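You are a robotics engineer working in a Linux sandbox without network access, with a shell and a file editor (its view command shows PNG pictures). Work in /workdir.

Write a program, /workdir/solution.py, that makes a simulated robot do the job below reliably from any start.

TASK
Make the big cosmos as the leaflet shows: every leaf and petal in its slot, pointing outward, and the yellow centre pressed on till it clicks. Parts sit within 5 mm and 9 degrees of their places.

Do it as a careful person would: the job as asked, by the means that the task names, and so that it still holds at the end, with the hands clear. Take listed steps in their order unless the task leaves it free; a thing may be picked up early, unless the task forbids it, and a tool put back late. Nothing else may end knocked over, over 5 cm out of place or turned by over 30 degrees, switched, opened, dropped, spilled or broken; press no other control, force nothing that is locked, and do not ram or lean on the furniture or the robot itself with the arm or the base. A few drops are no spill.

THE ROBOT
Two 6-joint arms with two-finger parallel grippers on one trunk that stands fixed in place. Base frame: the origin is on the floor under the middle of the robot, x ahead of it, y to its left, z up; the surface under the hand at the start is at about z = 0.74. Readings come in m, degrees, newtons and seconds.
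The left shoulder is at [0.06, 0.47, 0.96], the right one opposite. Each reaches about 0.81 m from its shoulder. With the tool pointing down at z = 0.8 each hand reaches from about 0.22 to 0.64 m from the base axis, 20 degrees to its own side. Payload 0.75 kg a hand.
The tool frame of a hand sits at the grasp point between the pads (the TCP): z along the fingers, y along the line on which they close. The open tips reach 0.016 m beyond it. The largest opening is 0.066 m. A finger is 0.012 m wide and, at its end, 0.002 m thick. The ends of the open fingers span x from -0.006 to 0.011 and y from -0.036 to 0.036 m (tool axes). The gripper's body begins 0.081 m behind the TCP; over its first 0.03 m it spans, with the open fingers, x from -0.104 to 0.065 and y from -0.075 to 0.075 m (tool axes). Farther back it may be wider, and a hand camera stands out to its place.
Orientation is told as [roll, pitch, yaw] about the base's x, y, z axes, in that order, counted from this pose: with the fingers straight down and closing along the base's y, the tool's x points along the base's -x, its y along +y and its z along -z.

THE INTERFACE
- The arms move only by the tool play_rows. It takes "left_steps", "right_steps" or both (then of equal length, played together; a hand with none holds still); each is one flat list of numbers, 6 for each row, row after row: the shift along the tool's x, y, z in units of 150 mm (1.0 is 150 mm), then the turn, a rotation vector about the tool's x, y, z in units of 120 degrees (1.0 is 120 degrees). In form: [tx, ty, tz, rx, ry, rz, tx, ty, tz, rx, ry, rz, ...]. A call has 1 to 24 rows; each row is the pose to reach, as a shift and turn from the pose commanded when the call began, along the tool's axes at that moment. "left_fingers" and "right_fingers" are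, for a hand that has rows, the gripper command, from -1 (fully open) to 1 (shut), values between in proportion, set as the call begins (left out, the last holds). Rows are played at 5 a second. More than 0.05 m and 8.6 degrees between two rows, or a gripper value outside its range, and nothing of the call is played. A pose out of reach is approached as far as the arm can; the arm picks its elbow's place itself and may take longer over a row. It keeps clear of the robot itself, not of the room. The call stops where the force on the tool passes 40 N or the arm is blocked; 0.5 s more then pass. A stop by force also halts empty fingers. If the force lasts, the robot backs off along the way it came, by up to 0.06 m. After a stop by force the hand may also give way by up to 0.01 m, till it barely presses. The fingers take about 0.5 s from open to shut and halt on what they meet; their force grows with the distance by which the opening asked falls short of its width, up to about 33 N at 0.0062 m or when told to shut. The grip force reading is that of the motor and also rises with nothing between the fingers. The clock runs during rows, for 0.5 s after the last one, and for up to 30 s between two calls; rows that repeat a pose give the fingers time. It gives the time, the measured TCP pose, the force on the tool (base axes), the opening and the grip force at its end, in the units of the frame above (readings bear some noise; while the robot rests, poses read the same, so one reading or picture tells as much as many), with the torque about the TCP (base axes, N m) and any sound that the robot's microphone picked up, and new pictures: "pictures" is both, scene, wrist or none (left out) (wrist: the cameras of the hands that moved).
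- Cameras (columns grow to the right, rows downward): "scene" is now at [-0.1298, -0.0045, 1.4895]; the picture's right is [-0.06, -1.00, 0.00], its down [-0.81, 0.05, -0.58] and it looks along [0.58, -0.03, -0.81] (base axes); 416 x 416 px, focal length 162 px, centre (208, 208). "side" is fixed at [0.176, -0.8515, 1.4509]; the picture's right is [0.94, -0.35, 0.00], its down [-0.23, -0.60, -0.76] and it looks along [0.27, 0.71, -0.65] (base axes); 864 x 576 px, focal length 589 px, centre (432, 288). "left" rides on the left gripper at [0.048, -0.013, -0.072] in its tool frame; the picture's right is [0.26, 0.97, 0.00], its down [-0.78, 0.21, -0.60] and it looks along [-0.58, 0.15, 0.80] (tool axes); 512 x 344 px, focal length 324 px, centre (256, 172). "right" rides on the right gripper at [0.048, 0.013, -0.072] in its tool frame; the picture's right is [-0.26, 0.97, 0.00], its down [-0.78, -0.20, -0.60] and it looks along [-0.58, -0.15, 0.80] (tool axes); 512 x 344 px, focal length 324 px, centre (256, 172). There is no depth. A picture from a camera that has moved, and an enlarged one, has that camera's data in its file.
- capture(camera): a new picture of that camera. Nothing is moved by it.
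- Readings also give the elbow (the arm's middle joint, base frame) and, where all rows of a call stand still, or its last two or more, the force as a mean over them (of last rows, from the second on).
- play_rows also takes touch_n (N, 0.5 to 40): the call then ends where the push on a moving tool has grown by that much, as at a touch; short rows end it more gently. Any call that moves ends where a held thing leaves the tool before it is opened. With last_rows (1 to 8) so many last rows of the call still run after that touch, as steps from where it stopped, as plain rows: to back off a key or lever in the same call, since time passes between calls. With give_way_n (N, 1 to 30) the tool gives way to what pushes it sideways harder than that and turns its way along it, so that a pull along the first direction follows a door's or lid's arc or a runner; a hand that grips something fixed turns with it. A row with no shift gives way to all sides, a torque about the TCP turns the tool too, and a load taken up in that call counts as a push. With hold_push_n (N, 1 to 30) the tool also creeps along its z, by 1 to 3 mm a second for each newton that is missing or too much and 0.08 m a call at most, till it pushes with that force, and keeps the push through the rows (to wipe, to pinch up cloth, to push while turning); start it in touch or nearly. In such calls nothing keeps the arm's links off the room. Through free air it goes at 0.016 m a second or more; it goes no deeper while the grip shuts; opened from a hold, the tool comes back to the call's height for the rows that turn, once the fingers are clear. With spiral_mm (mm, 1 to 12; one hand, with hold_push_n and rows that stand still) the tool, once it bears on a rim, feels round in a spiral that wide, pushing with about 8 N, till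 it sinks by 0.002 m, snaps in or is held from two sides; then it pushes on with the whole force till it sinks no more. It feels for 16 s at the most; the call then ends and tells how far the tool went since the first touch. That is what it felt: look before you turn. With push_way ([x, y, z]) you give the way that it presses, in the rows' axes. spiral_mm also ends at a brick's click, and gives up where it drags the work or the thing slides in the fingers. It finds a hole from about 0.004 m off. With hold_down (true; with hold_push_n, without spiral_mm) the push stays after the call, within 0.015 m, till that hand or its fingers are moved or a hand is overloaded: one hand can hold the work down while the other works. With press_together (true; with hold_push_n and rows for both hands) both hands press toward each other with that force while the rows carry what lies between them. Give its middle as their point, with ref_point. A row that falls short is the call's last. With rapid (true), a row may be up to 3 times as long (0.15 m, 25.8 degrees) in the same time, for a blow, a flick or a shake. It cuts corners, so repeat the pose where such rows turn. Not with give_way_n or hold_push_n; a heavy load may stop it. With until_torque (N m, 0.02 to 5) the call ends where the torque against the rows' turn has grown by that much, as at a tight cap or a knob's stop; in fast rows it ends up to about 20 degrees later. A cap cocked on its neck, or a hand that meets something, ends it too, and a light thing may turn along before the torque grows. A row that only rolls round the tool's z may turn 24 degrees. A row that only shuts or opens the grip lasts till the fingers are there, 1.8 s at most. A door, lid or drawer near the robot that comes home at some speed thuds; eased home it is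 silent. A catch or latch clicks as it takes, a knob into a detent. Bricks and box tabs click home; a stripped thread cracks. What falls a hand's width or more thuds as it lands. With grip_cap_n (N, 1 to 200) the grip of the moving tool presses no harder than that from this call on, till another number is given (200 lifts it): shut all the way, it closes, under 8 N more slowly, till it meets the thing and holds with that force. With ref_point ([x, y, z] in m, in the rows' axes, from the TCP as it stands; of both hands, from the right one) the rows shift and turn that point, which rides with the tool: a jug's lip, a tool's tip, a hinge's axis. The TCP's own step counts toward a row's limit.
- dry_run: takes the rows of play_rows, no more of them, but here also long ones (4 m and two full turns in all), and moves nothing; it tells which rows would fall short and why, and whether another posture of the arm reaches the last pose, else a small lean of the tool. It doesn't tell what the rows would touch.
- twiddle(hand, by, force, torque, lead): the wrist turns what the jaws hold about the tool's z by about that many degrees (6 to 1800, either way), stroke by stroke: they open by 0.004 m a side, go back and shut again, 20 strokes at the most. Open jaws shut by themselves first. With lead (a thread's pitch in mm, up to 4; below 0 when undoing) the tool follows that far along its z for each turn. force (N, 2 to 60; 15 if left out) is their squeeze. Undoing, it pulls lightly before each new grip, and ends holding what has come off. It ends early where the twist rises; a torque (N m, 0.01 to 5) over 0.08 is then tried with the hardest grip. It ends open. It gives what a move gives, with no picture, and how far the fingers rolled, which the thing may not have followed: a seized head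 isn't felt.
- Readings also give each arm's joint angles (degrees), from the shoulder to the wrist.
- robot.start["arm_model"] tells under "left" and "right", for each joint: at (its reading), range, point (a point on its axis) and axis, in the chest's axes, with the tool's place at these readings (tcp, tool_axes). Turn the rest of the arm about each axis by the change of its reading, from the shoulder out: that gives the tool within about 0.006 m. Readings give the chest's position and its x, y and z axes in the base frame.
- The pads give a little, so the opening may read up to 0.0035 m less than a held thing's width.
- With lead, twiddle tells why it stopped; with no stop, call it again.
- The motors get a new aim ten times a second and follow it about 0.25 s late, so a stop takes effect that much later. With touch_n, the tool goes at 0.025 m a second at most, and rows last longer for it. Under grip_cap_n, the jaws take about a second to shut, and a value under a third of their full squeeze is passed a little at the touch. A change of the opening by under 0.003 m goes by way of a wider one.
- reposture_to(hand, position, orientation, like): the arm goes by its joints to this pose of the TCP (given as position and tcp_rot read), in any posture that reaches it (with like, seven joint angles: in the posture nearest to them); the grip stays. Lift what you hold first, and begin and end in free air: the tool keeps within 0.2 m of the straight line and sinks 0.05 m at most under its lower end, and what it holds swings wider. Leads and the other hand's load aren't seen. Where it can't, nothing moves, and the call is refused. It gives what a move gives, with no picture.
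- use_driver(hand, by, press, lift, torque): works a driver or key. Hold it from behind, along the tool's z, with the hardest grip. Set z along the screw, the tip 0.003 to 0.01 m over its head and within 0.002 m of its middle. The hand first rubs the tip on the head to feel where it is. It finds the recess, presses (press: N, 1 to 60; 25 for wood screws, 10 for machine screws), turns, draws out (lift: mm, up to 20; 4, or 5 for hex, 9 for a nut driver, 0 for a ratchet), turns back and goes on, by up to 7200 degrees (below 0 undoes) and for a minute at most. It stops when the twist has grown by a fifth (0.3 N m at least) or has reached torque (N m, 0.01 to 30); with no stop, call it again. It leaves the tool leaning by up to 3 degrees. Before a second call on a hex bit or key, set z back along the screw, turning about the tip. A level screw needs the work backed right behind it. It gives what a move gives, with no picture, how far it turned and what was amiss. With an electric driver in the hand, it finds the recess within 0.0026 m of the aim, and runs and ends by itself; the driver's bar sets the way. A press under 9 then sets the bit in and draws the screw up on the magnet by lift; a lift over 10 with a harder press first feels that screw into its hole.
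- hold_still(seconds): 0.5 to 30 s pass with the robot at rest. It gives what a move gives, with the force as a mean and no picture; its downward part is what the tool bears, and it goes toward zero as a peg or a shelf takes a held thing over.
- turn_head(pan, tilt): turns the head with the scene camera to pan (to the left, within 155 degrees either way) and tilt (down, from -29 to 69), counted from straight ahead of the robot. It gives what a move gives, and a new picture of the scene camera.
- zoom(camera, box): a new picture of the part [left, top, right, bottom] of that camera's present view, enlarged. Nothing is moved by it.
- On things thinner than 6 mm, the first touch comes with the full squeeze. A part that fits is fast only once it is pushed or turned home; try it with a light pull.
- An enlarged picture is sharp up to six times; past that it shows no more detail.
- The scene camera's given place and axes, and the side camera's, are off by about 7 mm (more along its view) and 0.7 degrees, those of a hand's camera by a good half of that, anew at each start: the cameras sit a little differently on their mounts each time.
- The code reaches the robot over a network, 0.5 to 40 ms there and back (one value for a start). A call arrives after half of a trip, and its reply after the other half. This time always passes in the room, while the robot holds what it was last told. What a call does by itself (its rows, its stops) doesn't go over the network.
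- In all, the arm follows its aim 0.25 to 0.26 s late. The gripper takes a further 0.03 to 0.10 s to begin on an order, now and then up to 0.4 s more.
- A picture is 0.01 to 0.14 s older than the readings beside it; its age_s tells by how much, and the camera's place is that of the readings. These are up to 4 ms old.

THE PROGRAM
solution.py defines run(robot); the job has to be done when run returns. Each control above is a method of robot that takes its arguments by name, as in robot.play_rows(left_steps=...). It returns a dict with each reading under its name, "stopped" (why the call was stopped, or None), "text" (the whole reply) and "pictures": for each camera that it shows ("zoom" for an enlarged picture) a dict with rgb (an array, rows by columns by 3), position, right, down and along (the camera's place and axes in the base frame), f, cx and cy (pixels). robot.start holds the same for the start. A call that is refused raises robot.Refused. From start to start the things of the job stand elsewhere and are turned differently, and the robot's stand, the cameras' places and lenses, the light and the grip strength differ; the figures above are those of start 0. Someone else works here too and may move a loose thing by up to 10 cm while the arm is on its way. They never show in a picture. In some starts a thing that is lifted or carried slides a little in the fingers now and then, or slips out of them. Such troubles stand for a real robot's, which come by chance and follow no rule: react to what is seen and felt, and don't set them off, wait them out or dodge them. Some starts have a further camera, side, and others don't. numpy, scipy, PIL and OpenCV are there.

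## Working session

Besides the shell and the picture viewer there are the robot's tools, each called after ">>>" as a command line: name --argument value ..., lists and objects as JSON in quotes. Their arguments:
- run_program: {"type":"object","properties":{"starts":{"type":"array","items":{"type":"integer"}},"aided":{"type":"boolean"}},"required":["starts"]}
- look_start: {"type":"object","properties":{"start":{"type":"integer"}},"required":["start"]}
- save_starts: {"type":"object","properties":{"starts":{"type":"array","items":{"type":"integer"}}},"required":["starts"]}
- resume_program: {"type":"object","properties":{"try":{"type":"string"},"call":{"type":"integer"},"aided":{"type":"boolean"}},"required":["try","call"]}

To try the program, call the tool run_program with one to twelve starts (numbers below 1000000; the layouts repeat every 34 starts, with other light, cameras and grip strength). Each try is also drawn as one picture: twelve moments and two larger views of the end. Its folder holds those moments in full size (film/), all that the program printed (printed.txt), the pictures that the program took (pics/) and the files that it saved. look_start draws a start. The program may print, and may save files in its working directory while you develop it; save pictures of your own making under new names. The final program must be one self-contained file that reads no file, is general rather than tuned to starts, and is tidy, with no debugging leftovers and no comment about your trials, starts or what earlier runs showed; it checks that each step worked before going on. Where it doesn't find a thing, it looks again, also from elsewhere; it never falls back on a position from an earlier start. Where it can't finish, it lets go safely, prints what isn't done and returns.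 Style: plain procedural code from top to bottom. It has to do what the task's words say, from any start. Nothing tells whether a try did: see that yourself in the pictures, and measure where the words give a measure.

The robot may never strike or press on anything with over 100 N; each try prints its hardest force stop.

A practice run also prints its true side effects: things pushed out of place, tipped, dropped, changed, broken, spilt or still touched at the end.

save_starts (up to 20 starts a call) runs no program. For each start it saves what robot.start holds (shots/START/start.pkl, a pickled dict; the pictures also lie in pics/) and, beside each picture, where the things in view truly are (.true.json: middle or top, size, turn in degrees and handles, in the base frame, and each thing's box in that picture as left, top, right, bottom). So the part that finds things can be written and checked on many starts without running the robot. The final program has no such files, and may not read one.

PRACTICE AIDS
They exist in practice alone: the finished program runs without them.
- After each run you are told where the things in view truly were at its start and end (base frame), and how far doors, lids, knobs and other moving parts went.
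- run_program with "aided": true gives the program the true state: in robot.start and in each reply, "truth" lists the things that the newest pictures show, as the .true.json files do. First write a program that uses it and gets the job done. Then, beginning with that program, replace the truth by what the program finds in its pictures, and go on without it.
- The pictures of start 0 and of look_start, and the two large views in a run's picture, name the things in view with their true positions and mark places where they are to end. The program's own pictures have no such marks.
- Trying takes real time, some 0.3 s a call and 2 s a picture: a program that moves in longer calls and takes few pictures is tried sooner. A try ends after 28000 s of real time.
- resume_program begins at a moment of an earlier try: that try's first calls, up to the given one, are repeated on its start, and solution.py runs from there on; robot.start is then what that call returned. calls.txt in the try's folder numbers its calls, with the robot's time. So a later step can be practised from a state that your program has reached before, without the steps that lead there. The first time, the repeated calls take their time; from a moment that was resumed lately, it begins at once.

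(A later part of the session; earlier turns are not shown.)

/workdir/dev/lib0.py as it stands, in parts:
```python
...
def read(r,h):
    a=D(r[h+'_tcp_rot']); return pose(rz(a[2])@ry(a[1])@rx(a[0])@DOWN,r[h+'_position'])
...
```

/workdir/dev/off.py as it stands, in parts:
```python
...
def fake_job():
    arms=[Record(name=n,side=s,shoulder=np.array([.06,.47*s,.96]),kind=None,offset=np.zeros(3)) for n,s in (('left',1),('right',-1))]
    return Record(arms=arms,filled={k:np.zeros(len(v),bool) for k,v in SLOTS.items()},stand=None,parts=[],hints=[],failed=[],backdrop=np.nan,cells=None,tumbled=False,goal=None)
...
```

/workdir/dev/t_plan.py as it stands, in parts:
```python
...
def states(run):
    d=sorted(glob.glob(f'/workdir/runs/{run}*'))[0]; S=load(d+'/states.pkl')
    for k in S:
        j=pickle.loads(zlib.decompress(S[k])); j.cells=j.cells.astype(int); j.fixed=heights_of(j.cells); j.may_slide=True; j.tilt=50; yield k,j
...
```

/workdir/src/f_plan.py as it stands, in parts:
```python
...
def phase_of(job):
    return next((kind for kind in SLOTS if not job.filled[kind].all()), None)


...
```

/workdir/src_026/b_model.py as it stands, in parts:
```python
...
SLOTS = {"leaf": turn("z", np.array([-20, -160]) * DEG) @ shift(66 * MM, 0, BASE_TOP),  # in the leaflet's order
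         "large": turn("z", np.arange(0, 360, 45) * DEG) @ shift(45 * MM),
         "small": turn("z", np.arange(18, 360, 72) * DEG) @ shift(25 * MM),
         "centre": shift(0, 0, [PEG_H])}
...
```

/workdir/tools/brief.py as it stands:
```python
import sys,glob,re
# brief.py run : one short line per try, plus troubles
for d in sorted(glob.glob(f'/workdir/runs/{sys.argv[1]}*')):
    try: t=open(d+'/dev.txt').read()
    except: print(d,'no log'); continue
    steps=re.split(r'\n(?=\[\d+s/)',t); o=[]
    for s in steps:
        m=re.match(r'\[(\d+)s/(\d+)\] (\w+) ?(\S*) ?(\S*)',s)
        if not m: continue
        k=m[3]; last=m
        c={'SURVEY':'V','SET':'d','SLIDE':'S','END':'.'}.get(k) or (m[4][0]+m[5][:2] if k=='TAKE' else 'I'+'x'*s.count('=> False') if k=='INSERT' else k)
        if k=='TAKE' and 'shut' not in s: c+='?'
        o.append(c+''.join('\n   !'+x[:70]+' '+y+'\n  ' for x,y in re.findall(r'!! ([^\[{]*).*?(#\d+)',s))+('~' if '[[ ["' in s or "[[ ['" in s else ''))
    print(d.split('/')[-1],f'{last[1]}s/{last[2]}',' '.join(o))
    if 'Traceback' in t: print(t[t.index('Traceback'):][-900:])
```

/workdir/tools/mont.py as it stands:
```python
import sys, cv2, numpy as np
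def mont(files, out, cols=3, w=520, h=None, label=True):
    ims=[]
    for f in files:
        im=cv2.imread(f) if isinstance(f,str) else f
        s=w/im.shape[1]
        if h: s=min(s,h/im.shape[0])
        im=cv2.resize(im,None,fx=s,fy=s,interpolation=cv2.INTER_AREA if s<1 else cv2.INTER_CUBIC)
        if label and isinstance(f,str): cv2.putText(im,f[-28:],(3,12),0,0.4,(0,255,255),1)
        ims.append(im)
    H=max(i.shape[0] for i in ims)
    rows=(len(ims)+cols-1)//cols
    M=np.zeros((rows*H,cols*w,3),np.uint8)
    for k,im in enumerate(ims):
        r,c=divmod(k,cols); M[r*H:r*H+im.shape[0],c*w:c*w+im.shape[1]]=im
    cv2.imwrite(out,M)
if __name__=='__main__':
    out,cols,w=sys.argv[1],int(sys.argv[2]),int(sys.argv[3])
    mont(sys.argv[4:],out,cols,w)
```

```bash
cd /workdir; cat dev/trace.py; cat dev/t_plan.py | head -60; cat dev/off.py; cat dev/dbg.py
```

```text
# ---- development tracing (not part of the final program)
import traceback
_T0 = time.time(); _OUT = open("dev.txt", "w"); _JOB = []; _LAST = []
def say(*a, end="\n"): print(*a, file=_OUT, end=end, flush=True)
def _simt(): return max(a.reply["time_s"] for a in _JOB[0].arms) if _JOB else 0
def snap(tag, view, sets):
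    LOG.append(dict(tag=tag, jpg=cv2.imencode(".jpg", np.clip(view.rgb[..., ::-1], 0, 255).astype("u1"), [1, 88])[1],
                    px=[project(view, P).astype("f2") for P in sets], T=view.T, f=view.f, centre=view.centre, tool=view.tool,
                    raw=getattr(view, "name", None), clear=np.packbits(view.clear > .5)))
    LOG[-1]["clear"] = None
    return f"#{len(LOG) - 1}"
def _wrap(name, after=None, before=None):
    f = globals()[name]
    def g(*a, **k):
        c = before(*a, **k) if before else None
        r = f(*a, **k)
        if after: after(r, c, *a, **k)
        return r
    globals()[name] = g
_MET = {}; _FITS = []
_wrap("look", lambda r, c, *a: _LAST.append(r) or _LAST.__delitem__(slice(0, -2)))
_wrap("fit_part", lambda r, c, *a, **k: _MET.update(part=r[1], P=r[0], kind=a[1]) or _FITS.append(r) or _FITS.__delitem__(slice(0, -4)))
_SFITS = []
_wrap("fit_stand", lambda r, c, *a, **k: _SFITS.append(r) or _MET.update(stand=max(f[1] for f in _SFITS), S=max(_SFITS, key=lambda f: f[1])[0]))
_wrap("track_stand", lambda r, c, *a, **k: _MET.update(track=r[1]))
_wrap("find_parts", lambda r, c, *a, **k: _MET.update(found=[round(s, 2) for _, s in r]))
def _head(text):
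    say(f"\n[{time.time() - _T0:.0f}s/{_simt():.0f}] {text}", end=" ")
def _stock(r, c, job, view):
    _JOB[:] = [job]
    _head("SURVEY " + snap("survey", view, [carry(job.stand, stand_edges(job.filled, (inv(job.stand) @ view.T)[:3, 3])[0])] + [outline(view, p.kind, p.pose) for p in job.parts]))
    say("stand", (job.stand[:2, 3] / MM).round(), round(heading(job.stand) / DEG), " ".join(f"{p.kind[:2]}{p.score:.2f}" for p in job.parts), end="")
    for k in RIMS:
        if job.filled[k].any(): say(" in:", k[:2], (share(view, k, job.stand @ SEATS[k][job.filled[k]], INSIDE[k]) * 9.9).astype(int), end="")
    LOG[-1]["job"] = pickle.dumps({k: v for k, v in vars(job).items() if k not in ("robot", "arms", "failed", "fixed", "backdrop")})
_wrap("take_stock", _stock)
def _g(G): return f"{np.degrees(np.arctan2(-G[0, 2], -G[2, 2])):.0f}{'f' if G[1, 1] < 0 else ''}{(G @ shift(*PAD))[:3, 3] / MM}"
_wrap("take", before=lambda job, p: _head(f"TAKE {p.arm.name} {p.part.kind} {(p.part.pose[:2, 3] / MM).round()} up{(p.part.pose[2, :3] * 100).astype(int)} grip{p.grip} {_g(GRIPS[p.part.kind].poses[p.grip])} askew{norm(gap(p.pose, GRIPS[p.part.kind].poses[p.grip])[3:]) / DEG:.0f} cost{p.cost:.2f} w{norm(wrist_of(p.arm, p.part.pose @ p.pose)):.3f}"))
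_wrap("see_part", lambda r, c, job, arm, view, part: say("see", snap("see", _LAST[-1], [outline(_LAST[-1], part.kind, r)]), _MET["found"], show(gap(nudged(part.pose, arm.offset) @ HEAD, r @ HEAD)).round(), end=" "))
_wrap("follow_part", lambda r, c, arm, first, kind, T, *a: say("fol", snap("follow", _LAST[-1], [outline(_LAST[-1], kind, r)]), round(_MET["part"], 2), show(gap(T @ HEAD, r @ HEAD)).round(), end=" "))
_wrap("close_in", lambda r, c, arm, T: say("at", show(gap(reading(arm), T))[:3], end=" "))
_wrap("grip", lambda r, c, arm, o: o == 0 and say(f"shut{r / MM:.1f}", end=" "))
_wrap("see_held", lambda r, c, arm, views, loosely=False, with_tab=True: say("held", snap("held", views[0], [outline(views[0], arm.kind, views[0].tool @ arm.held)]), round(r, 2), _g(inv(arm.held)) if loosely else "", "d", show(gap(c, arm.held))[[0, 1, 2, 4]], LOG[-1].update(prior=c, held=arm.held, kind=arm.kind, opening=opening_of(arm), tint=arm.tint) or "", end=" "), lambda arm, *a, **k: arm.held)
def _stand(r, c, job, arm, views, loosely=False):
    for v in views: n = snap("stand", v, [carry(_MET["S"], stand_edges(job.filled, (inv(_MET["S"]) @ v.T)[:3, 3])[0])] + ([outline(v, arm.kind, v.tool @ arm.held)] if arm.kind else []))
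    say("stand", n, round(r, 2), show(gap(c, arm.stand))[[0, 1, 2, 5]], f"tw{arm.twist[3:] / DEG}" if loosely else "", end=" ")
_wrap("see_stand", _stand, lambda job, arm, *a, **k: _SFITS.clear() or stand_for(job, arm))
_wrap("choose_spot", lambda r, c, job, arm: say(f"risk{r[2]:.1f}", end=" "))
_wrap("unflip", before=lambda arm: say("UNFLIP", arm.reply[arm.name + "_joint angles"], end=" "))
_wrap("set_down", lambda r, c, job, arm: say((job.parts[-1].pose[:3, 3] / MM).round(), round(heading(job.parts[-1].pose) / DEG), end=""), lambda job, arm: _head("SET DOWN"))
_wrap("slide_stand", before=lambda job: _head(f"SLIDE to {(job.goal[:2, 3] / MM).round()} {heading(job.goal) / DEG:.0f}"))
_wrap("insert", before=lambda job, arm, i, spin: _head(f"INSERT {arm.kind} {i} w{norm(wrist_of(arm, job.stand @ SEATS[arm.kind][i] @ spin @ inv(arm.held))):.3f}"))
def _push(arm, slot, n): _MET["slot"] = slot; say("\n    PUSH from", tab_at(arm, slot) / MM, _truth(arm, slot), end=" ")
def _truth(arm, slot, kind=None):
    if "truth" not in arm.reply: return ""
    tr = arm.robot.capture(camera="scene")["truth"]; S = [true_pose(t) for t in tr if t["name"] == "flower stand"]
    P = [inv(S[0] @ slot) @ true_pose(t) for t in tr if S and KIND.get(t["name"]) == (kind or arm.kind)]
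    return "T" + str(show(gap(np.eye(4), min(P, key=lambda T: norm(T[:3, 3]))))) if P else ""
_wrap("push_in", lambda r, c, arm, slot, n: say("=>", r, tab_at(arm, slot) / MM, _truth(arm, slot), end=" "), _push)
_wrap("sink_onto", lambda r, c, arm, *a: say("sunk", tab_at(arm, _MET["slot"]) / MM, f"{(arm.reply['time_s'] - c) / .7 - 1.3:.0f}x", end=" "), lambda arm, *a: arm.reply["time_s"])
_wrap("stands_proud", lambda r, c, job, arm, kind, i: say("SEAT", snap("seat", _LAST[-1], [outline(_LAST[-1], kind, _FITS[0][0])] + [outline(_LAST[-1], kind, max(_FITS, key=lambda t: t[1])[0])]), [round(f[1], 2) for f in _FITS], f"proud {r / MM:.1f}", _truth(arm, SEATS[kind][i], kind), end=""))
_wrap("press_on", lambda r, c, job, arm, slot: say("PRESS =>", r, tab_at(arm, slot) / MM, end=" "), lambda job, arm, slot: _MET.update(slot=slot))
_wrap("search", before=lambda job, kind: _head("SEARCH " + kind))
_wrap("glance", lambda r, c, job, kind, p: say("\n   glance", (p / MM).round(), snap("glance", _LAST[-1], [outline(_LAST[-1], kind, nudged(q.pose, job.arms[int(p[1] < 0)].offset)) for q in r]), [round(float(q.score), 2) for q in r], end=""))
def _played(r, c, arm, aims, *a, **k):
    t = [l for l in arm.reply["text"].split("\n") if not l.startswith(("time_s", "left_", "right_", "chest", "head")) and "allow a turn" not in l and "stops so far" not in l]
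    qa, qr = joints_for(arm, aims[-1]), joints_for(arm, told(arm))
    if t or abs(qa - qr - SAG).max() > 3 * DEG: say("\n      [[", t, "aim", qa / DEG, "lag", (qa - qr) / DEG, "sag", arm.sag / DEG, "]]", end=" ")
_wrap("play", _played)
def _trouble(self, *a):
    Exception.__init__(self, *a)
    say("\n  !!", *a, _MET.get("found"), {k: round(v, 2) for k, v in _MET.items() if k in ("part", "stand", "track")}, snap("trouble", _LAST[-1], []) if _LAST else "", end="")
Trouble.__init__ = _trouble
_run = run
_step = step
LIMIT = dict(steps=999, secs=4000)
RESUME = {}
class _Counted:
    n = 0
    def __init__(self, robot): self.r = robot
    def __getattr__(self, name):
        f = getattr(self.r, name)
        if name in ("start", "Refused"): return f
        def g(**k):
            _Counted.n += 1
            return f(**k)
        return g
_STATES = {}
def _dump(job):
    import copy
    j = copy.copy(job); j.robot = None; j.fixed = None; j.backdrop = np.nan; j.arms = [copy.copy(a) for a in job.arms]
    j.cells = job.cells.astype("u1")
    j.failed = [Record(**{**vars(p), "arm": j.arms[int(p.arm.side < 0)]}) for p in job.failed]
    for a in j.arms: a.robot = None; a.reply = {k: v for k, v in a.reply.items() if k not in ("pictures", "arm_model")}
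    import zlib
    _STATES[_Counted.n] = zlib.compress(pickle.dumps(j))
def step(job):
    LIMIT["steps"] -= 1
    if LIMIT["steps"] < 0 or time.time() - _T0 > LIMIT["secs"] or phase_of(job) == LIMIT.get("phase"): raise SystemError("limit")
    _dump(job); say(f"  @{_Counted.n}", end="")
    _step(job)
def run(robot):
    robot = _Counted(robot)
    try:
        if RESUME:
            import zlib, base64
            key = min(RESUME, key=lambda k: abs(k[0] - robot.start["time_s"]) + 100 * norm(np.array(k[1]) - robot.start["left_position"]))
            _Counted.n = key[2]
            job = pickle.loads(zlib.decompress(base64.b64decode(RESUME[key]))); job.robot = robot; job.cells = job.cells.astype(int); job.fixed = heights_of(job.cells); job.backdrop = np.nan; job.hints = []
            for a in job.arms: a.robot = robot
            _JOB[:] = [job]; _head(f"RESUMED {key[2]}")
            work(job)
        else: _run(robot)
    except SystemError: pass
    except BaseException: say(traceback.format_exc()); raise
    finally: _head("END"); save(); pickle.dump(_STATES, open("states.pkl", "wb"))
exec(open('/workdir/dev/off.py').read())
import zlib,re,time
def states(run):
    d=sorted(glob.glob(f'/workdir/runs/{run}*'))[0]; S=load(d+'/states.pkl')
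    for k in S:
        j=pickle.loads(zlib.decompress(S[k])); j.cells=j.cells.astype(int); j.fixed=heights_of(j.cells); j.may_slide=True; j.tilt=50; yield k,j
def g(G): return f"{np.degrees(np.arctan2(-G[0, 2], -G[2, 2])):.0f}{'f' if G[1, 1] < 0 else ''}"
if __name__=='__main__':
  for run in sys.argv[1:]:
    n=0
    for k,j in states(run):
        if any(a.kind for a in j.arms): continue
        n+=1
        if n%3!=1: continue
        j.goal=None; j.failed=[]; t0=time.time()
        try:
            p=next_pick(j); s=f'{p.arm.name} {p.part.kind} grip {p.grip} {g(p.pose)} cost {p.cost:.2f}' if p else 'slide'
        except Trouble as e: s=str(e)
        print(run,k,phase_of(j),int((~j.filled[phase_of(j)]).sum()),(j.stand[:2,3]/MM).round(),round(heading(j.stand)/DEG),'->',None if j.goal is None else ((j.goal[:2,3]/MM).round(),round(heading(j.goal)/DEG)),s,f'{time.time()-t0:.1f}s',flush=True)
import glob,sys,json
sys.path.insert(0,'/workdir/tools')
from mont import mont
for f in sorted(glob.glob('/workdir/src/*.py'))+['/workdir/dev/dbg.py']: exec(compile(open(f).read(),f,'exec'))
def load(path): return pickle.load(open(path,'rb'))
MOS=(0,1,2,5,6,7,9,11,13,15,16,18)
def mosaic(s):
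    p=load(f'/workdir/runs/013_start{s}/log.pkl')[0]['picture']
    class R:
        k=0
        def zoom(self,**kw): self.k+=1; return {'pictures':{'zoom':{**p,'rgb':p['rgb'][:,416*self.k-416:416*self.k]}}}
    return scene_view(Record(robot=R(),boxes=[0]*4))
def truth(s):
    t=json.load(open(f'/workdir/shots/{s}/pics/000_scene.true.json')); return t['things'] if isinstance(t,dict) else t
def fake_job():
    arms=[Record(name=n,side=s,shoulder=np.array([.06,.47*s,.96]),kind=None,offset=np.zeros(3)) for n,s in (('left',1),('right',-1))]
    return Record(arms=arms,filled={k:np.zeros(len(v),bool) for k,v in SLOTS.items()},stand=None,parts=[],hints=[],failed=[],backdrop=np.nan,cells=None,tumbled=False,goal=None)
def map_image(job,k=2):
    H=piled(job.fixed,[carry(job.stand,BASE)]+stand_pieces(job.stand,job.filled)+[q for p in job.parts for q in pieces_at(p.kind,p.pose)])
    im=cv2.applyColorMap(np.clip(((H-TABLE)/.16)**.6*255,0,255).astype('u1'),cv2.COLORMAP_TURBO); im[job.cells==VOID]=0
    return cv2.resize(im[::-1,::-1],None,fx=k,fy=k,interpolation=cv2.INTER_NEAREST)[25*k:-25*k,50*k:-50*k].copy()
def log_of(run): return pickle.load(open(sorted(glob.glob(f'/workdir/runs/{run}*/log.pkl'))[0],'rb'))
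def rebuilt(L,i,opening=None):
    e=L[i]; rgb=cv2.imdecode(e['jpg'],1)[...,::-1]
    tint=e.get('tint')
    if tint is None:
        mount=inv(e['tool'])@e['T']; same=[h['tint'] for h in L if 'tint' in h and h['tool'] is not None and norm((inv(h['tool'])@h['T']-mount)[:3,3])<1e-4]
        tint=same[0] if same else tint_of(rgb)
    T=e['T']; v=make_view(dict(rgb=rgb,right=T[:3,0],down=T[:3,1],along=T[:3,2],position=T[:3,3],f=e['f'],cx=e['centre'][0],cy=e['centre'][1]),tint)
    v.rgb=rgb.astype('f4'); v.tool=e['tool']
    if v.tool is None: return v
    o=opening or e.get('opening',.066)
    return hide(v,[carry(v.tool,(FINGER+[0,o/2,0])*[1,s,1]) for s in (1,-1)],int(v.f/130))
def pose_from(e,kind,k=0):
    rim=RIMS[kind]; P=segments([(a,b,3) for half in (rim,rim*[1,-1,1]) for a,b in zip(half,half[1:])])[0]
    u=e['px'][k].astype('f8')[-len(P):]; K=np.array([[e['f'],0,e['centre'][0]],[0,e['f'],e['centre'][1]],[0,0,1.]])
    ok,r,t=cv2.solvePnP(P,u,K,None,flags=cv2.SOLVEPNP_SQPNP); r,t=cv2.solvePnPRefineLM(P,u,K,None,r,t)
    T=np.eye(4); T[:3,:3]=cv2.Rodrigues(r)[0]; T[:3,3]=t[:,0]; return e['T']@T
def job_at(run,i):
    job=Record(**pickle.loads(log_of(run)[i]['job'])); job.arms=fake_job().arms; job.failed=[]; job.fixed=heights_of(job.cells); return job


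import pickle, time
np.set_printoptions(precision=1, suppress=True, linewidth=170)
LOG = []
KIND = {"large petal": "large", "small petal": "small", "crepe leaf": "leaf"}
def show(step): return np.r_[step[:3] / MM, step[3:] / DEG].round(1)
def true_pose(t):
    if t["name"] == "flower stand": return shift(t["centre"][0], t["centre"][1], TABLE + STAND_H) @ turn("z", t["yaw"] * DEG)
    return shift(*t["centre"]) @ turn("z", t["yaw"] * DEG) @ turn("y", t["tilt"] * DEG) @ shift(-(t["size"][0] / 2 - HALF_X), 0, -t["size"][2] / 2)
def save(name="log.pkl"): pickle.dump(LOG, open(name, "wb"))
def paint(view, sets, k=1.5):
    im = cv2.resize(np.clip(view.rgb[..., ::-1], 0, 255).astype("u1"), None, fx=k, fy=k, interpolation=cv2.INTER_CUBIC)
    for P, c in zip(sets, [(255, 0, 0), (0, 255, 255), (0, 0, 255), (0, 255, 0), (255, 255, 0)] * 19):
        for u in np.clip(project(view, P) * k, -9999, 9999): cv2.circle(im, (int(u[0]), int(u[1])), 1, c, -1)
    return im
def outline(view, kind, T): return carry(T, part_edges(kind, (inv(T) @ view.T)[:3, 3])[0])
```

```bash
cd /workdir; cat > dev/t_mem.py <<'E'
exec(open('/workdir/dev/t_plan.py').read().split("if __name__")[0])
import tracemalloc,resource
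def rss(): return resource.getrusage(0).ru_maxrss//1024
print('base',rss())
tracemalloc.start()
def peak(tag,f,*a):
    tracemalloc.reset_peak(); t=time.time(); r=f(*a); print(tag,tracemalloc.get_traced_memory()[1]>>20,'MB',f'{time.time()-t:.1f}s rss',rss(),flush=True); return r
v=peak('mosaic',mosaic,6)
for k in SLOTS: peak('find '+k,find_parts,v,k,4)
j=fake_job(); j.failed=[]; peak('find_stand',find_stand,v,j.filled); peak('stock',take_stock,j,v)
n=0
for k,j in states('027_start7'):
    if any(a.kind for a in j.arms): continue
    n+=1
    if n%8!=1: continue
    j.goal=None
    peak('goal '+phase_of(j),choose_goal,j,False); peak('route',route_for,j,phase_of(j))
E
python dev/t_mem.py; ls -la runs/027_start7/*.pkl
```

```text
base 90
mosaic 54 MB 0.3s rss 147
find leaf 90 MB 5.7s rss 185
find large 128 MB 7.3s rss 231
find small 209 MB 8.7s rss 315
find centre 53 MB 0.3s rss 315
find_stand 62 MB 1.0s rss 315
stock 250 MB 26.6s rss 355
goal leaf 168 MB 3.7s rss 355
route 94 MB 0.8s rss 355
goal large 314 MB 5.7s rss 472
route 92 MB 0.6s rss 472
goal large 942 MB 3.2s rss 1120
route 107 MB 1.0s rss 1120
-rw-r--r-- 1 agent agent 12703971 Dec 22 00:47 runs/027_start7/log.pkl
-rw-r--r-- 1 agent agent   318821 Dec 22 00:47 runs/027_start7/states.pkl
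```

```bash
cd /workdir; cat tools/ex.py; grep -n -B3 -A3 '!!' runs/027_start13/dev.txt | cut -c1-900
```

```text
import sys,re,glob
# ex.py RUN a b [width]: steps whose snapshot numbers lie in a..b, without the noise
t=open(sorted(glob.glob(f'/workdir/runs/{sys.argv[1]}*/dev.txt'))[0]).read(); a,b=int(sys.argv[2]),int(sys.argv[3]); w=int(sys.argv[4]) if len(sys.argv)>4 else 900
t=re.sub(r"\n\s*\[\[ \['stops so far[^\]]*\] aim.*?\]\] ",' ',t)
t=re.sub(r"\n\s*\[\[ \['(\w+) hand out of reach.*?\((row \d+: )?(.{0,40}).*?\]\] ",r' <OOR \3>',t)
t=re.sub(r"\n\s*\[\[ (\[.*?\]) aim (\[.*?\]) lag (\[.*?\]).*?\]\] ",r' <\1 lag\3>',t).replace("'stops so far","'st")
t=re.sub(r' +',' ',t).replace('[ ','[').replace('. ',' ').replace('.]',']').replace(' ]',']').replace('-0 ','0 ').replace('-0]','0]')
last=0
for s in re.split(r'\n(?=\[\d+s/)',t):
    n=[int(x) for x in re.findall(r'#(\d+)',s)]
    if n: last=n[-1]
    if (n and n[-1]>=a and n[0]<=b) or (not n and a<=last<=b): print('\n'.join(l[:w] for l in s.split('\n')))
10-[287s/137] SLIDE to [475. -16.] 65 stand #28 0.98 [-0.1 -0.1  1.2  0.1] tw[ 2.8  0.3 -0.5] stand #29 0.94 [-3.6 -1.8 -8.6 -0.3] tw[ 3.   0.2 -0.6] at [-0.9 -0.3  0.7] shut15.3 
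11-[349s/179] SURVEY #30 stand [468. -20.] 74 le0.93 la1.00 la0.97 la0.96 la0.95 la0.95 la0.93 la0.92 la0.86 sm1.00 sm0.98 sm0.97 sm0.97 sm0.91 ce0.79 in: le [9]  @114
12-[350s/179] TAKE right leaf [ 738. -277.] up[-51   3  85] grip4 -14[-2.4  0.  20. ] askew30 cost2.66 w0.584 see #31 [0.81] [ 7.  3.  4.  1. -3. -1.] 
13:  !! the right arm was stopped: stopped in row 4 (right hand): the arm was blocked; the commanded pose is now the measured one [0.81] {'stand': 0.99, 'part': 0.37, 'track': 2.78} #32 
14-      [[ ['right hand out of reach, approached as far as the arm can: row 1 (row 1: joint 2, 3 at its end (1 is at the shoulder); short by 0.017 m and 0.0 degrees)'] aim [  15.7   52.3   35.4   -2.    59.  -118.4] lag [  0.1 -11.4  16.7  -0.2  -5.2   0.3] sag [-0.1 -0.6 -0.  -0.2 -0.8  0.3] ]] 
15-      [[ ['right hand out of reach, approached as far as the arm can: row 1 (row 1: joint 2, 3 at its end (1 is at the shoulder); short by 0.029 m and 8.0 degrees)'] aim [-38.3 -10.8 114.6  -3.4  74.6   3.1] lag [-54.  -74.6  96.2  -1.5  10.2 121.8] sag [-0.1 -0.6 -0.  -0.2 -0.8  0.3] ]] 
16:  !! the right arm did not get where it was sent [0.81] {'stand': 0.99, 'part': 0.37, 'track': 2.78} #33 
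17-      [[ ['right hand out of reach, approached as far as the arm can: row 1 (row 1: joint 2, 3 at its end (1 is at the shoulder); short by 0.018 m and 0.0 degrees)'] aim [  15.7   51.4   35.8   -2.3   58.  -118. ] lag [  0.1 -12.3  17.3  -0.5  -6.4   0.7] sag [-0.1 -0.6 -0.  -0.2 -0.8  0.3] ]] 
18:  !! the right arm was stopped: stopped in row 24 (right hand): the arm was blocked; the commanded pose is now the measured one [0.81] {'stand': 0.99, 'part': 0.37, 'track': 2.78} #34 
19-      [[ ['right hand out of reach, approached as far as the arm can: row 1 (row 1: the arm is stretched; short by 0.01 m and 0.0 degrees)'] aim [-29.4  55.6  11.2  -2.5 124.8 -21.4] lag [ 0.1  0.2 -5.4 -0.1  5.  -0. ] sag [-0.1 -0.6 -0.  -0.2 -0.8  0.3] ]]  
20-[414s/222] SURVEY #35 stand [468. -20.] 74 le0.88 la0.97 la0.95 la0.94 la0.94 la0.93 la0.92 la0.87 la0.86 sm0.99 sm0.98 sm0.98 sm0.95 sm0.91 ce0.81 in: le [9]  @133
21-[417s/222] TAKE right leaf [ 740. -277.] up[-55   0  83] grip5 -14f[-2.4  0.  20. ] askew30 cost3.05 w0.577  see #36 [0.99] [ 4.  2.  2. -1. -1. -1.]  fol #37 0.81 [-0.  4.  2. -1.  2.  1.]  fol #38 0.98 [ 0. -1. -0.  0.  0. -0.]    at [0.1 0.2 0.4]  shut10.9  held #39 0.8 -19f[-3.   0.6 17.4] d [-0.2  1.  -2.1 -4.6]    @147
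--
30-[672s/382] TAKE left large [563. 135.] up[-44   0  89] grip8 -34[-1.5  0.  20. ] askew10 cost1.62 w0.578  see #65 [0.55] [ 3. -8. -1. -7. -1. -9.]  fol #66 0.98 [-2. 10. -6.  8.  1.  9.]  fol #67 0.93 [ 1.  1.  1.  0. -0.  0.]  fol #68 0.95 [-0. -1. -0. -0.  0.  0.]    at [-0.  -0.  -0.5]  shut10.9  held #69 0.87 -34[-1.4 -0.  19.8] d [ 0.1  0.  -0.8  0.3]    @246
31-[707s/411] SET DOWN risk0.0        [350. 475. 741.] 30  @254
32-[734s/429] TAKE left large [358.  -0.] up[-45   0  89] grip14 -78[ 2.5  0.  18.4] askew16 cost1.99 w0.425  see #70 [0.87] [-4. -5.  4. -1.  1.  0.]  
33:  !! the large part was lost from sight [0.87] {'stand': 0.97, 'part': 0.32, 'track': 2.46} #71   
34-[783s/462] SURVEY #72 stand [472. -21.] 71 la1.10 la0.98 la0.95 la0.95 la0.94 la0.94 la0.93 la0.83 sm0.98 sm0.97 sm0.97 sm0.96 sm0.90 ce0.74 in: le [9 8]  @269
35-[786s/462] TAKE right large [344.   2.] up[ 34 -90 -24] grip52 77f[ 56.8 -15.4  43.2] askew16 cost5.44 w0.479  see #73 [0.82] [  -7.    6.   15.   -4. -115.   23.]   @272
36-[802s/479] TAKE left large [353.  -1.] up[-30   6  95] grip12 -62[ 1.2  0.  19. ] askew0 cost1.38 w0.435   see #74 [0.88] [ 4. -7. -7.  4.  4.  4.]  
37:  !! the large part was lost from sight [0.88] {'stand': 0.97, 'part': 0.25, 'track': 2.74} #75   
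38-[849s/516] SURVEY #76 stand [472. -21.] 71 la1.10 la0.97 la0.97 la0.95 la0.95 la0.92 la0.91 la0.73 sm0.98 sm0.98 sm0.96 sm0.96 sm0.92 ce0.81 in: le [9 8]  @287
39-[850s/516] TAKE left large [359.  -0.] up[-37  10  92] grip6 -24[-2.  0. 20.] askew20 cost2.58 w0.512  see #77 [0.82, 0.12] [ 3. -2. -1.  5.  1.  1.]  fol #78 0.88 [-2. -6.  7. -2.  4.  3.]  fol #79 0.87 [ 1.  1. -1.  0.  0.  0.]  fol #80 0.85 [-0. -0. -0.  0. -0. -0.]     at [-0.   0.5  0.8]  shut11.1  held #81 0.87 -22[-1. -0. 14.] d [-2.4  0.7 -5.  -1.7]    @303
40-[882s/548] SET DOWN risk0.0        [400. 450. 741.] 0  @311
```

```bash
cd /workdir; grep -n -B2 -A1 '!!' runs/027_start12/dev.txt | cut -c1-700; echo ------; grep -n -B1 -A1 '!!' runs/027_start15/dev.txt | cut -c1-700;  echo ------; grep -n -B1 -A1 '!!' runs/027_start3/dev.txt | cut -c1-700
```

```text
27-      [[ ['right hand out of reach, approached as far as the arm can: row 1 (row 1: joint 2 at its end (1 is at the shoulder); short by 0.007 m and 1.0 degrees)'] aim [  34.1   71.9   29.2   10.9   47.5 -131.2] lag [-0.1  1.5 -3.7 -0.6  1.2  0.5] sag [-0.2 -1.3  0.9 -0.2 -1.5 -0.1] ]] 
28-      [[ ['right hand out of reach, approached as far as the arm can: row 1 (row 1: joint 2 at its end (1 is at the shoulder); short by 0.006 m and 1.0 degrees)'] aim [  34.    71.9   29.2   10.9   47.5 -131.2] lag [-0.2  1.4 -4.3 -0.6  1.6  0.6] sag [-0.2 -1.3  0.9 -0.2 -1.5 -0.1] ]] 
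29:  !! something is in the right hand's way [0.74, 0.61] {'stand': 0.98, 'part': 0.85, 'track': 2.72} #68
30-[802s/467] SURVEY #69 stand [451.  47.] -28 la0.97 la0.96 la0.96 la0.95 la0.93 la0.91 la0.91 la0.86 sm1.01 sm1.00 sm0.97 sm0.97 sm0.82 ce0.83 in: le [9 9]  @267
--
34-      [[ ['right hand out of reach, approached as far as the arm can: row 1 (row 1: joint 2 at its end (1 is at the shoulder); short by 0.008 m and 0.0 degrees)'] aim [  33.4   73.4   25.9   11.8   49.4 -132.3] lag [-0.5  3.  -6.6 -0.5  1.6  0.6] sag [-0.5 -0.8 -0.2 -0.1 -1.1 -0. ] ]] 
35-      [[ ['right hand out of reach, approached as far as the arm can: row 1 (row 1: joint 2 at its end (1 is at the shoulder); short by 0.007 m and 0.0 degrees)'] aim [  33.5   73.4   25.9   11.8   49.4 -132.3] lag [-0.5  2.9 -6.6 -0.6  1.7  0.6] sag [-0.5 -0.8 -0.2 -0.1 -1.1 -0. ] ]] 
36:  !! something is in the right hand's way [0.78, 0.62] {'stand': 0.99, 'part': 0.91, 'track': 2.73} #73
37-[866s/516] SURVEY #74 stand [451.  47.] -28 la0.96 la0.95 la0.95 la0.95 la0.94 la0.93 la0.91 la0.86 sm1.00 sm1.00 sm0.98 sm0.97 sm0.76 ce0.85 in: le [9 9]  @288
--
42-      [[ ['right hand out of reach, approached as far as the arm can: row 1 (row 1: joint 2 at its end (1 is at the shoulder); short by 0.008 m and 0.0 degrees)'] aim [  33.3   73.1   27.1   11.5   49.6 -131.7] lag [-0.6  2.9 -5.8 -1.   2.4  1.4] sag [-0.6 -0.5 -0.2 -0.4 -0.2  0.6] ]] 
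43-      [[ ['right hand out of reach, approached as far as the arm can: row 1 (row 1: joint 2 at its end (1 is at the shoulder); short by 0.007 m and 0.0 degrees)'] aim [  33.3   73.1   27.1   11.5   49.6 -131.7] lag [-0.5  2.8 -5.9 -1.1  2.6  1.5] sag [-0.6 -0.5 -0.2 -0.4 -0.2  0.6] ]] 
44:  !! something is in the right hand's way [0.74, 0.61] {'stand': 0.99, 'part': 0.89, 'track': 2.74} #78
45-[919s/563] SURVEY #79 stand [451.  47.] -28 la0.97 la0.96 la0.95 la0.94 la0.93 la0.91 la0.91 la0.86 sm1.01 sm1.00 sm0.98 sm0.97 sm0.71 ce0.83 in: le [9 9]  @309
------
26-[679s/412] TAKE left large [464.  56.] up[-44   0  89] grip8 -34[-1.5  0.  20. ] askew0 cost1.15 w0.574 see #64 [0.99] [ 3. -8. -1. -0. -1.  1.] fol #65 0.94 [ 1.  4. -3.  1. -0.  1.] fol #66 0.93 [-0.  0. -0. -0. -0. -0.] 
27:  !! something is in the left hand's way [0.99] {'stand': 0.98, 'part': 0.93, 'track': 2.62} #67
28-[731s/446] SURVEY #68 stand [568. -75.] -34 la0.99 la0.95 la0.95 la0.94 la0.93 la0.90 la0.90 la0.79 sm1.00 sm1.00 sm0.99 sm0.84 sm0.81 ce0.73 in: le [8 9]  @267
--
90-[1941s/1346] SLIDE to [490.  -0.] -170 stand #261 0.67 [-2.1  2.5  0.6  0.8] tw[-3.7  0.7  3.9] stand #262 0.67 [ 2.2 -1.2 -0.3  0.2] tw[-4.1  0.8  4.1] 
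91:  !! something is in the right hand's way [0.96] {'stand': 0.67, 'part': 0.9, 'track': 1.13} #263
92-[1970s/1375] SURVEY #264 stand [449. -22.] -169 ce0.96 in: la [9 8 5 6 6 5 8 9] in: sm [9 9 8 9 8] in: le [9 2]  @978
------
19-[549s/314] TAKE left large [373.  26.] up[-44   0  89] grip8 -34[-1.5  0.  20. ] askew39 cost4.29 w0.473 see #51 [1.0] [-2. -3.  2. -1. -0.  0.] fol #52 0.84 [-3.  2. -1.  1.  0.  0.] fol #53 0.79 [ 0. -0.  0.  0. -0.  0.] at [ 0.2 -0.5 -0. ] shut0.0 
20:  !! the fingers missed the large part [1.0] {'stand': 0.97, 'part': 0.79, 'track': 2.69} #54
21-[596s/343] SURVEY #55 stand [482.  33.] 12 la1.01 la0.98 la0.97 la0.96 la0.95 la0.95 la0.95 la0.86 sm0.98 sm0.95 sm0.88 sm0.86 sm0.80 ce0.77 in: le [8 9]  @207
--
65-[1500s/933] TAKE right small [ 596. -103.] up[-73   1  67] grip14 -78[ 2.5  0.  18.4] askew10 cost1.56 w0.565 see #211 [1.0, 0.58] [-6.  6.  1.  0.  1.  1.] 
66:  !! the small part was lost from sight [1.0, 0.58] {'stand': 0.63, 'part': 0.44, 'track': 1.21} #212
67-[1539s/971] SURVEY #213 stand [412.  67.] -69 sm0.98 sm0.89 sm0.88 ce0.79 in: la [9 8 4 7 9 9 9 9] in: sm [9 8] in: le [5 7]  @731
68-[1542s/971] TAKE right small [ 596. -103.] up[-73   2  67] grip16 -95[ 3.3  0.  17.9] askew25 cost2.29 w0.520 see #214 [1.01, 0.61] [-5.  6.  0. -0. -0.  1.] fol #215 0.43 [-4. 12.  4. -5.  1. -6.] fol #216 0.41 [ 4.  0. -2. -2. -4. -1.] 
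69:  !! the small part was lost from sight [1.01, 0.61] {'stand': 0.9, 'part': 0.35, 'track': 1.96} #217
70-[1590s/1007] SURVEY #218 stand [412.  67.] -69 sm0.98 sm0.89 sm0.86 ce0.84 in: la [9 8 4 7 9 9 9 9] in: sm [9 8] in: le [5 7]  @749
```

```bash
cd /workdir; sed -n 24,47p runs/027_start12/dev.txt | cut -c1-330 | grep -v '^ *\[\['; sed -n 12p runs/027_start13/dev.txt | cut -c1-200; grep -n "" runs/027_start13/calls.txt | sed -n 115,120p | cut -c1-300; cat tools/sl.py; python tools/sl.py 027_start13 70,71,73,74,75,77 3 520 && cp tmp/a.png tmp/b.png;  python tools/sl.py 027_start3 211,212,214,215,216,217 3 520
```

```text
[702s/401] SET DOWN risk0.0 [500. 425. 742.] -120  @242
[730s/420] TAKE right small [613. -51.] up[-71   0  69] grip13 -62f[ 1.2  0.  19. ] askew32 cost4.04 w0.585 see #64 [0.74, 0.61] [-3. -3.  2. -2.  6.  4.] fol #65 0.87 [ 6.  7. -7.  2. -2. -1.] fol #66 0.91 [ 0. -1.  1.  0. -2. -1.] fol #67 0.85 [-0. -0.  0. -0. -1. -1.] 
  !! something is in the right hand's way [0.74, 0.61] {'stand': 0.98, 'part': 0.85, 'track': 2.72} #68
[802s/467] SURVEY #69 stand [451.  47.] -28 la0.97 la0.96 la0.96 la0.95 la0.93 la0.91 la0.91 la0.86 sm1.01 sm1.00 sm0.97 sm0.97 sm0.82 ce0.83 in: le [9 9]  @267
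[807s/467] TAKE right small [613. -51.] up[-71   0  69] grip13 -62f[ 1.2  0.  19. ] askew32 cost4.88 w0.585 see #70 [0.78, 0.62] [-2. -2.  1. -1.  6.  4.] fol #71 0.86 [ 3.  4. -3.  1. -2. -2.] fol #72 0.91 [ 0. -0.  0.  0. -1. -1.] 
  !! something is in the right hand's way [0.78, 0.62] {'stand': 0.99, 'part': 0.91, 'track': 2.73} #73
[866s/516] SURVEY #74 stand [451.  47.] -28 la0.96 la0.95 la0.95 la0.95 la0.94 la0.93 la0.91 la0.86 sm1.00 sm1.00 sm0.98 sm0.97 sm0.76 ce0.85 in: le [9 9]  @288
[869s/516] TAKE right small [614. -51.] up[-71   0  69] grip13 -62f[ 1.2  0.  19. ] askew32 cost5.76 w0.585 see #75 [0.74, 0.61] [-1. -0.  1.  0.  1. -0.] fol #76 0.82 [ 2.  1. -1.  0.  3.  3.] 
  !! something is in the right hand's way [0.74, 0.61] {'stand': 0.99, 'part': 0.89, 'track': 2.74} #78
[919s/563] SURVEY #79 stand [451.  47.] -28 la0.97 la0.96 la0.95 la0.94 la0.93 la0.91 la0.91 la0.86 sm1.01 sm1.00 sm0.98 sm0.97 sm0.71 ce0.83 in: le [9 9]  @309
[924s/563] TAKE right small [614. -51.] up[-71   0  69] grip13 -62f[ 1.2  0.  19. ] askew32 cost6.62 w0.585 see #80 [0.86, 0.61] [-2. -1.  1.  0.  1. -0.] fol #81 0.78 [ 2.  1. -1. -0.  3.  2.] fol #82 0.84 [ 0.  0.  1.  0. -2. -1.] 
[350s/179] TAKE right leaf [ 738. -277.] up[-51   3  85] grip4 -14[-2.4  0.  20. ] askew30 cost2.66 w0.584 see #31 [0.81] [ 7.  3.  4.  1. -3. -1.] 
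115:115 195.8 s play_rows
116:116 199.1 s play_rows
117:117 199.1 s capture
118:118 205.0 s play_rows
119:119 206.8 s play_rows
120:120 207.8 s play_rows
import sys,pickle,cv2,numpy as np,glob
sys.path.insert(0,'/workdir/tools')
from mont import mont
# usage: sl.py run selection(tags, numbers or a:b) cols width [x]
L=pickle.load(open(sorted(glob.glob(f'/workdir/runs/{sys.argv[1]}*/log.pkl'))[0],'rb')); sel=sys.argv[2].split(','); ims=[]
for i,e in enumerate(L):
    if any((':' in s and int(s.split(':')[0])<=i<int(s.split(':')[1])) or s==e['tag'] or s==str(i) for s in sel):
        im=cv2.imdecode(e['jpg'],1); k=int(sys.argv[4])/im.shape[1]; im=cv2.resize(im,None,fx=k,fy=k,interpolation=cv2.INTER_CUBIC)
        if len(sys.argv)<6:
            for P,c in zip(e['px'],[(255,0,0),(0,255,255),(0,0,255),(0,255,0),(255,255,0)]*9):
                for u in np.clip(np.nan_to_num(P.astype('f4'))*k,-9999,9999): cv2.circle(im,(int(u[0]),int(u[1])),1,c,-1)
        cv2.putText(im,f"{i} {e['tag']}",(4,18),0,.6,(0,255,255),2); ims.append(im)
mont(ims,'/workdir/tmp/a.png',int(sys.argv[3]),int(sys.argv[4]))
```

View /workdir/tmp/b.png

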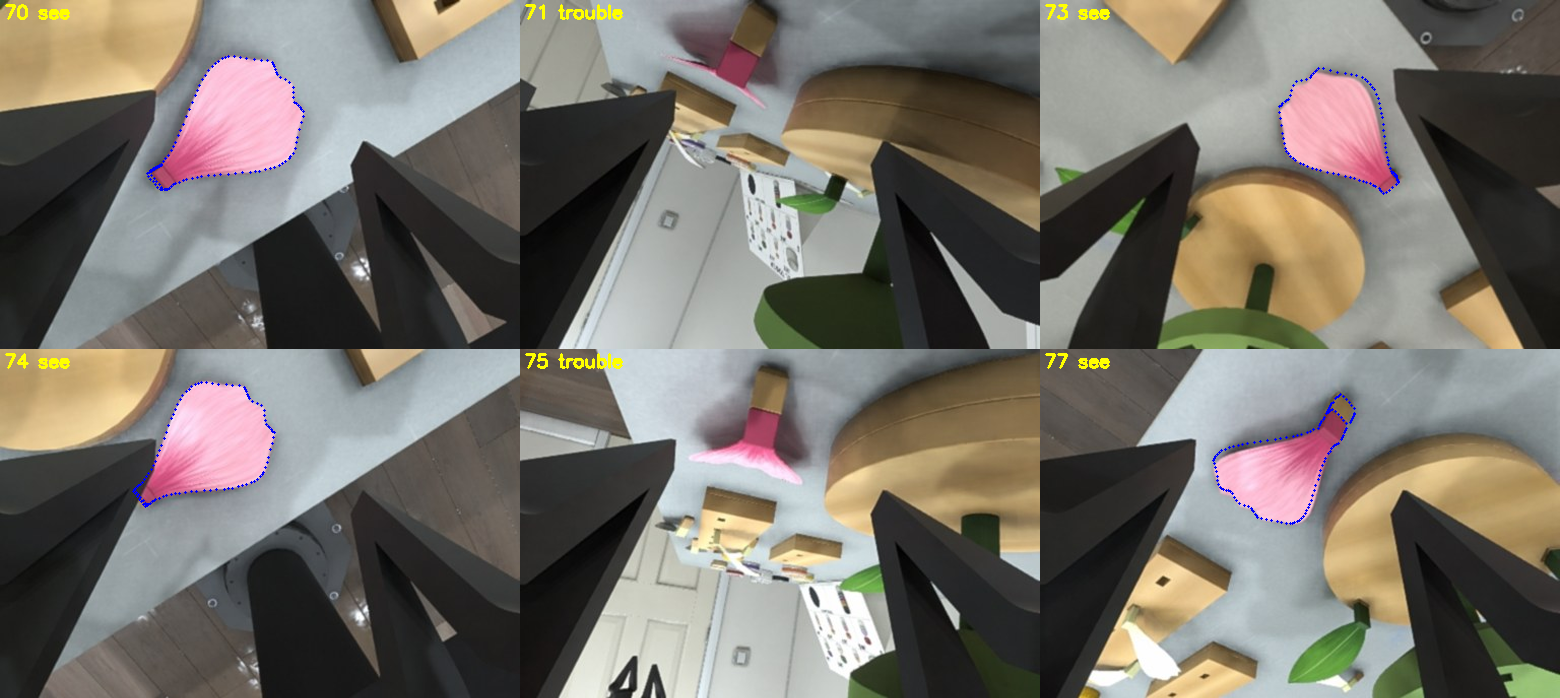

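View /workdir/tmp/a.png

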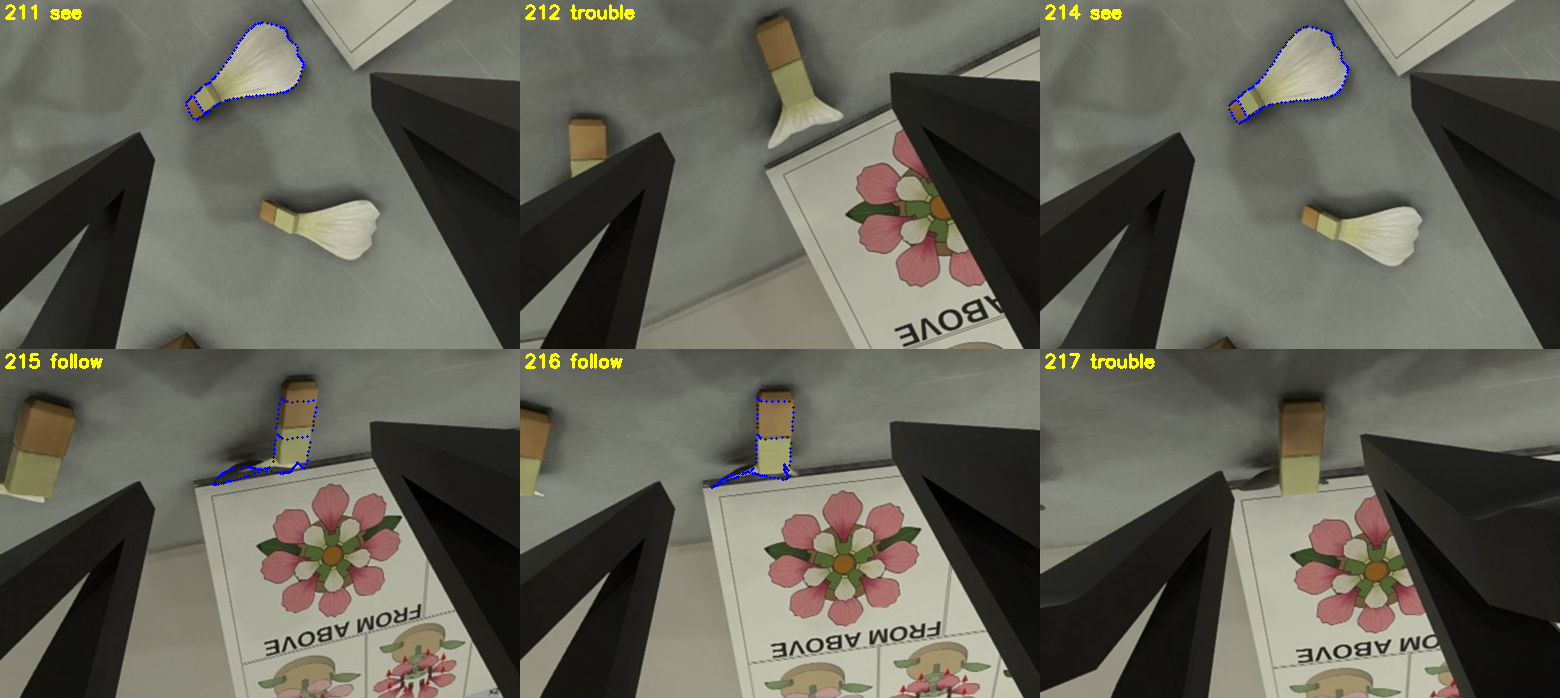

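```bash
cd /workdir; python tools/brief.py 027_start14 | cut -c1-1500; grep -n '!!' runs/027_start14/dev.txt | cut -c1-200; grep -n "=> False" runs/027_start14/dev.txt | cut -c1-60 | head -30
```

```text
027_start14 2104s/1436 V rle d rle I lla d S V rle d rle I V rsm d lla d S V lla I lla I lla I lla I lla I lla I S V lla Ix d
   !the left arm was stopped: stopped in row 4 (left hand): the force on t #153
  ~ V d
   !the left arm was stopped: stopped in row 4 (left hand): the force on t #155
  ~ V d~ lla~ Ixxxxxxx~ lla~ I~ V rsm~ I~ rsm~ I~ rsm~ Ix~ rsm~ d~ rsm~ I~ S~ V rsm?~ rsm~ d~ rsm~ I~ V rce~ I~ V .
52:  !! the left arm was stopped: stopped in row 4 (left hand): the force on the tool passed its limit at 40 N (the readings are from after the stop); the commanded pose is now the measured one [0.81]
59:  !! the left arm was stopped: stopped in row 4 (left hand): the force on the tool passed its limit at 40 N (the readings are from after the stop); the commanded pose is now the measured one [0.88]
49:    PUSH from [ 0.3 -0.3  9. ] T[-1.1 -0.6 10.   0.   2. 
89:      [[ ['stops so far: 2, the hardest at 40 N'] aim [-6
101:      [[ ['stops so far: 2, the hardest at 40 N'] aim [-
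113:      [[ ['stops so far: 2, the hardest at 40 N'] aim [-
126:      [[ ['stops so far: 2, the hardest at 40 N'] aim [-
139:      [[ ['stops so far: 2, the hardest at 40 N'] aim [-
152:      [[ ['stops so far: 2, the hardest at 40 N'] aim [-
161:      [[ ['stops so far: 2, the hardest at 40 N'] aim [-
280:      [[ ['stops so far: 2, the hardest at 40 N'] aim [ 
```

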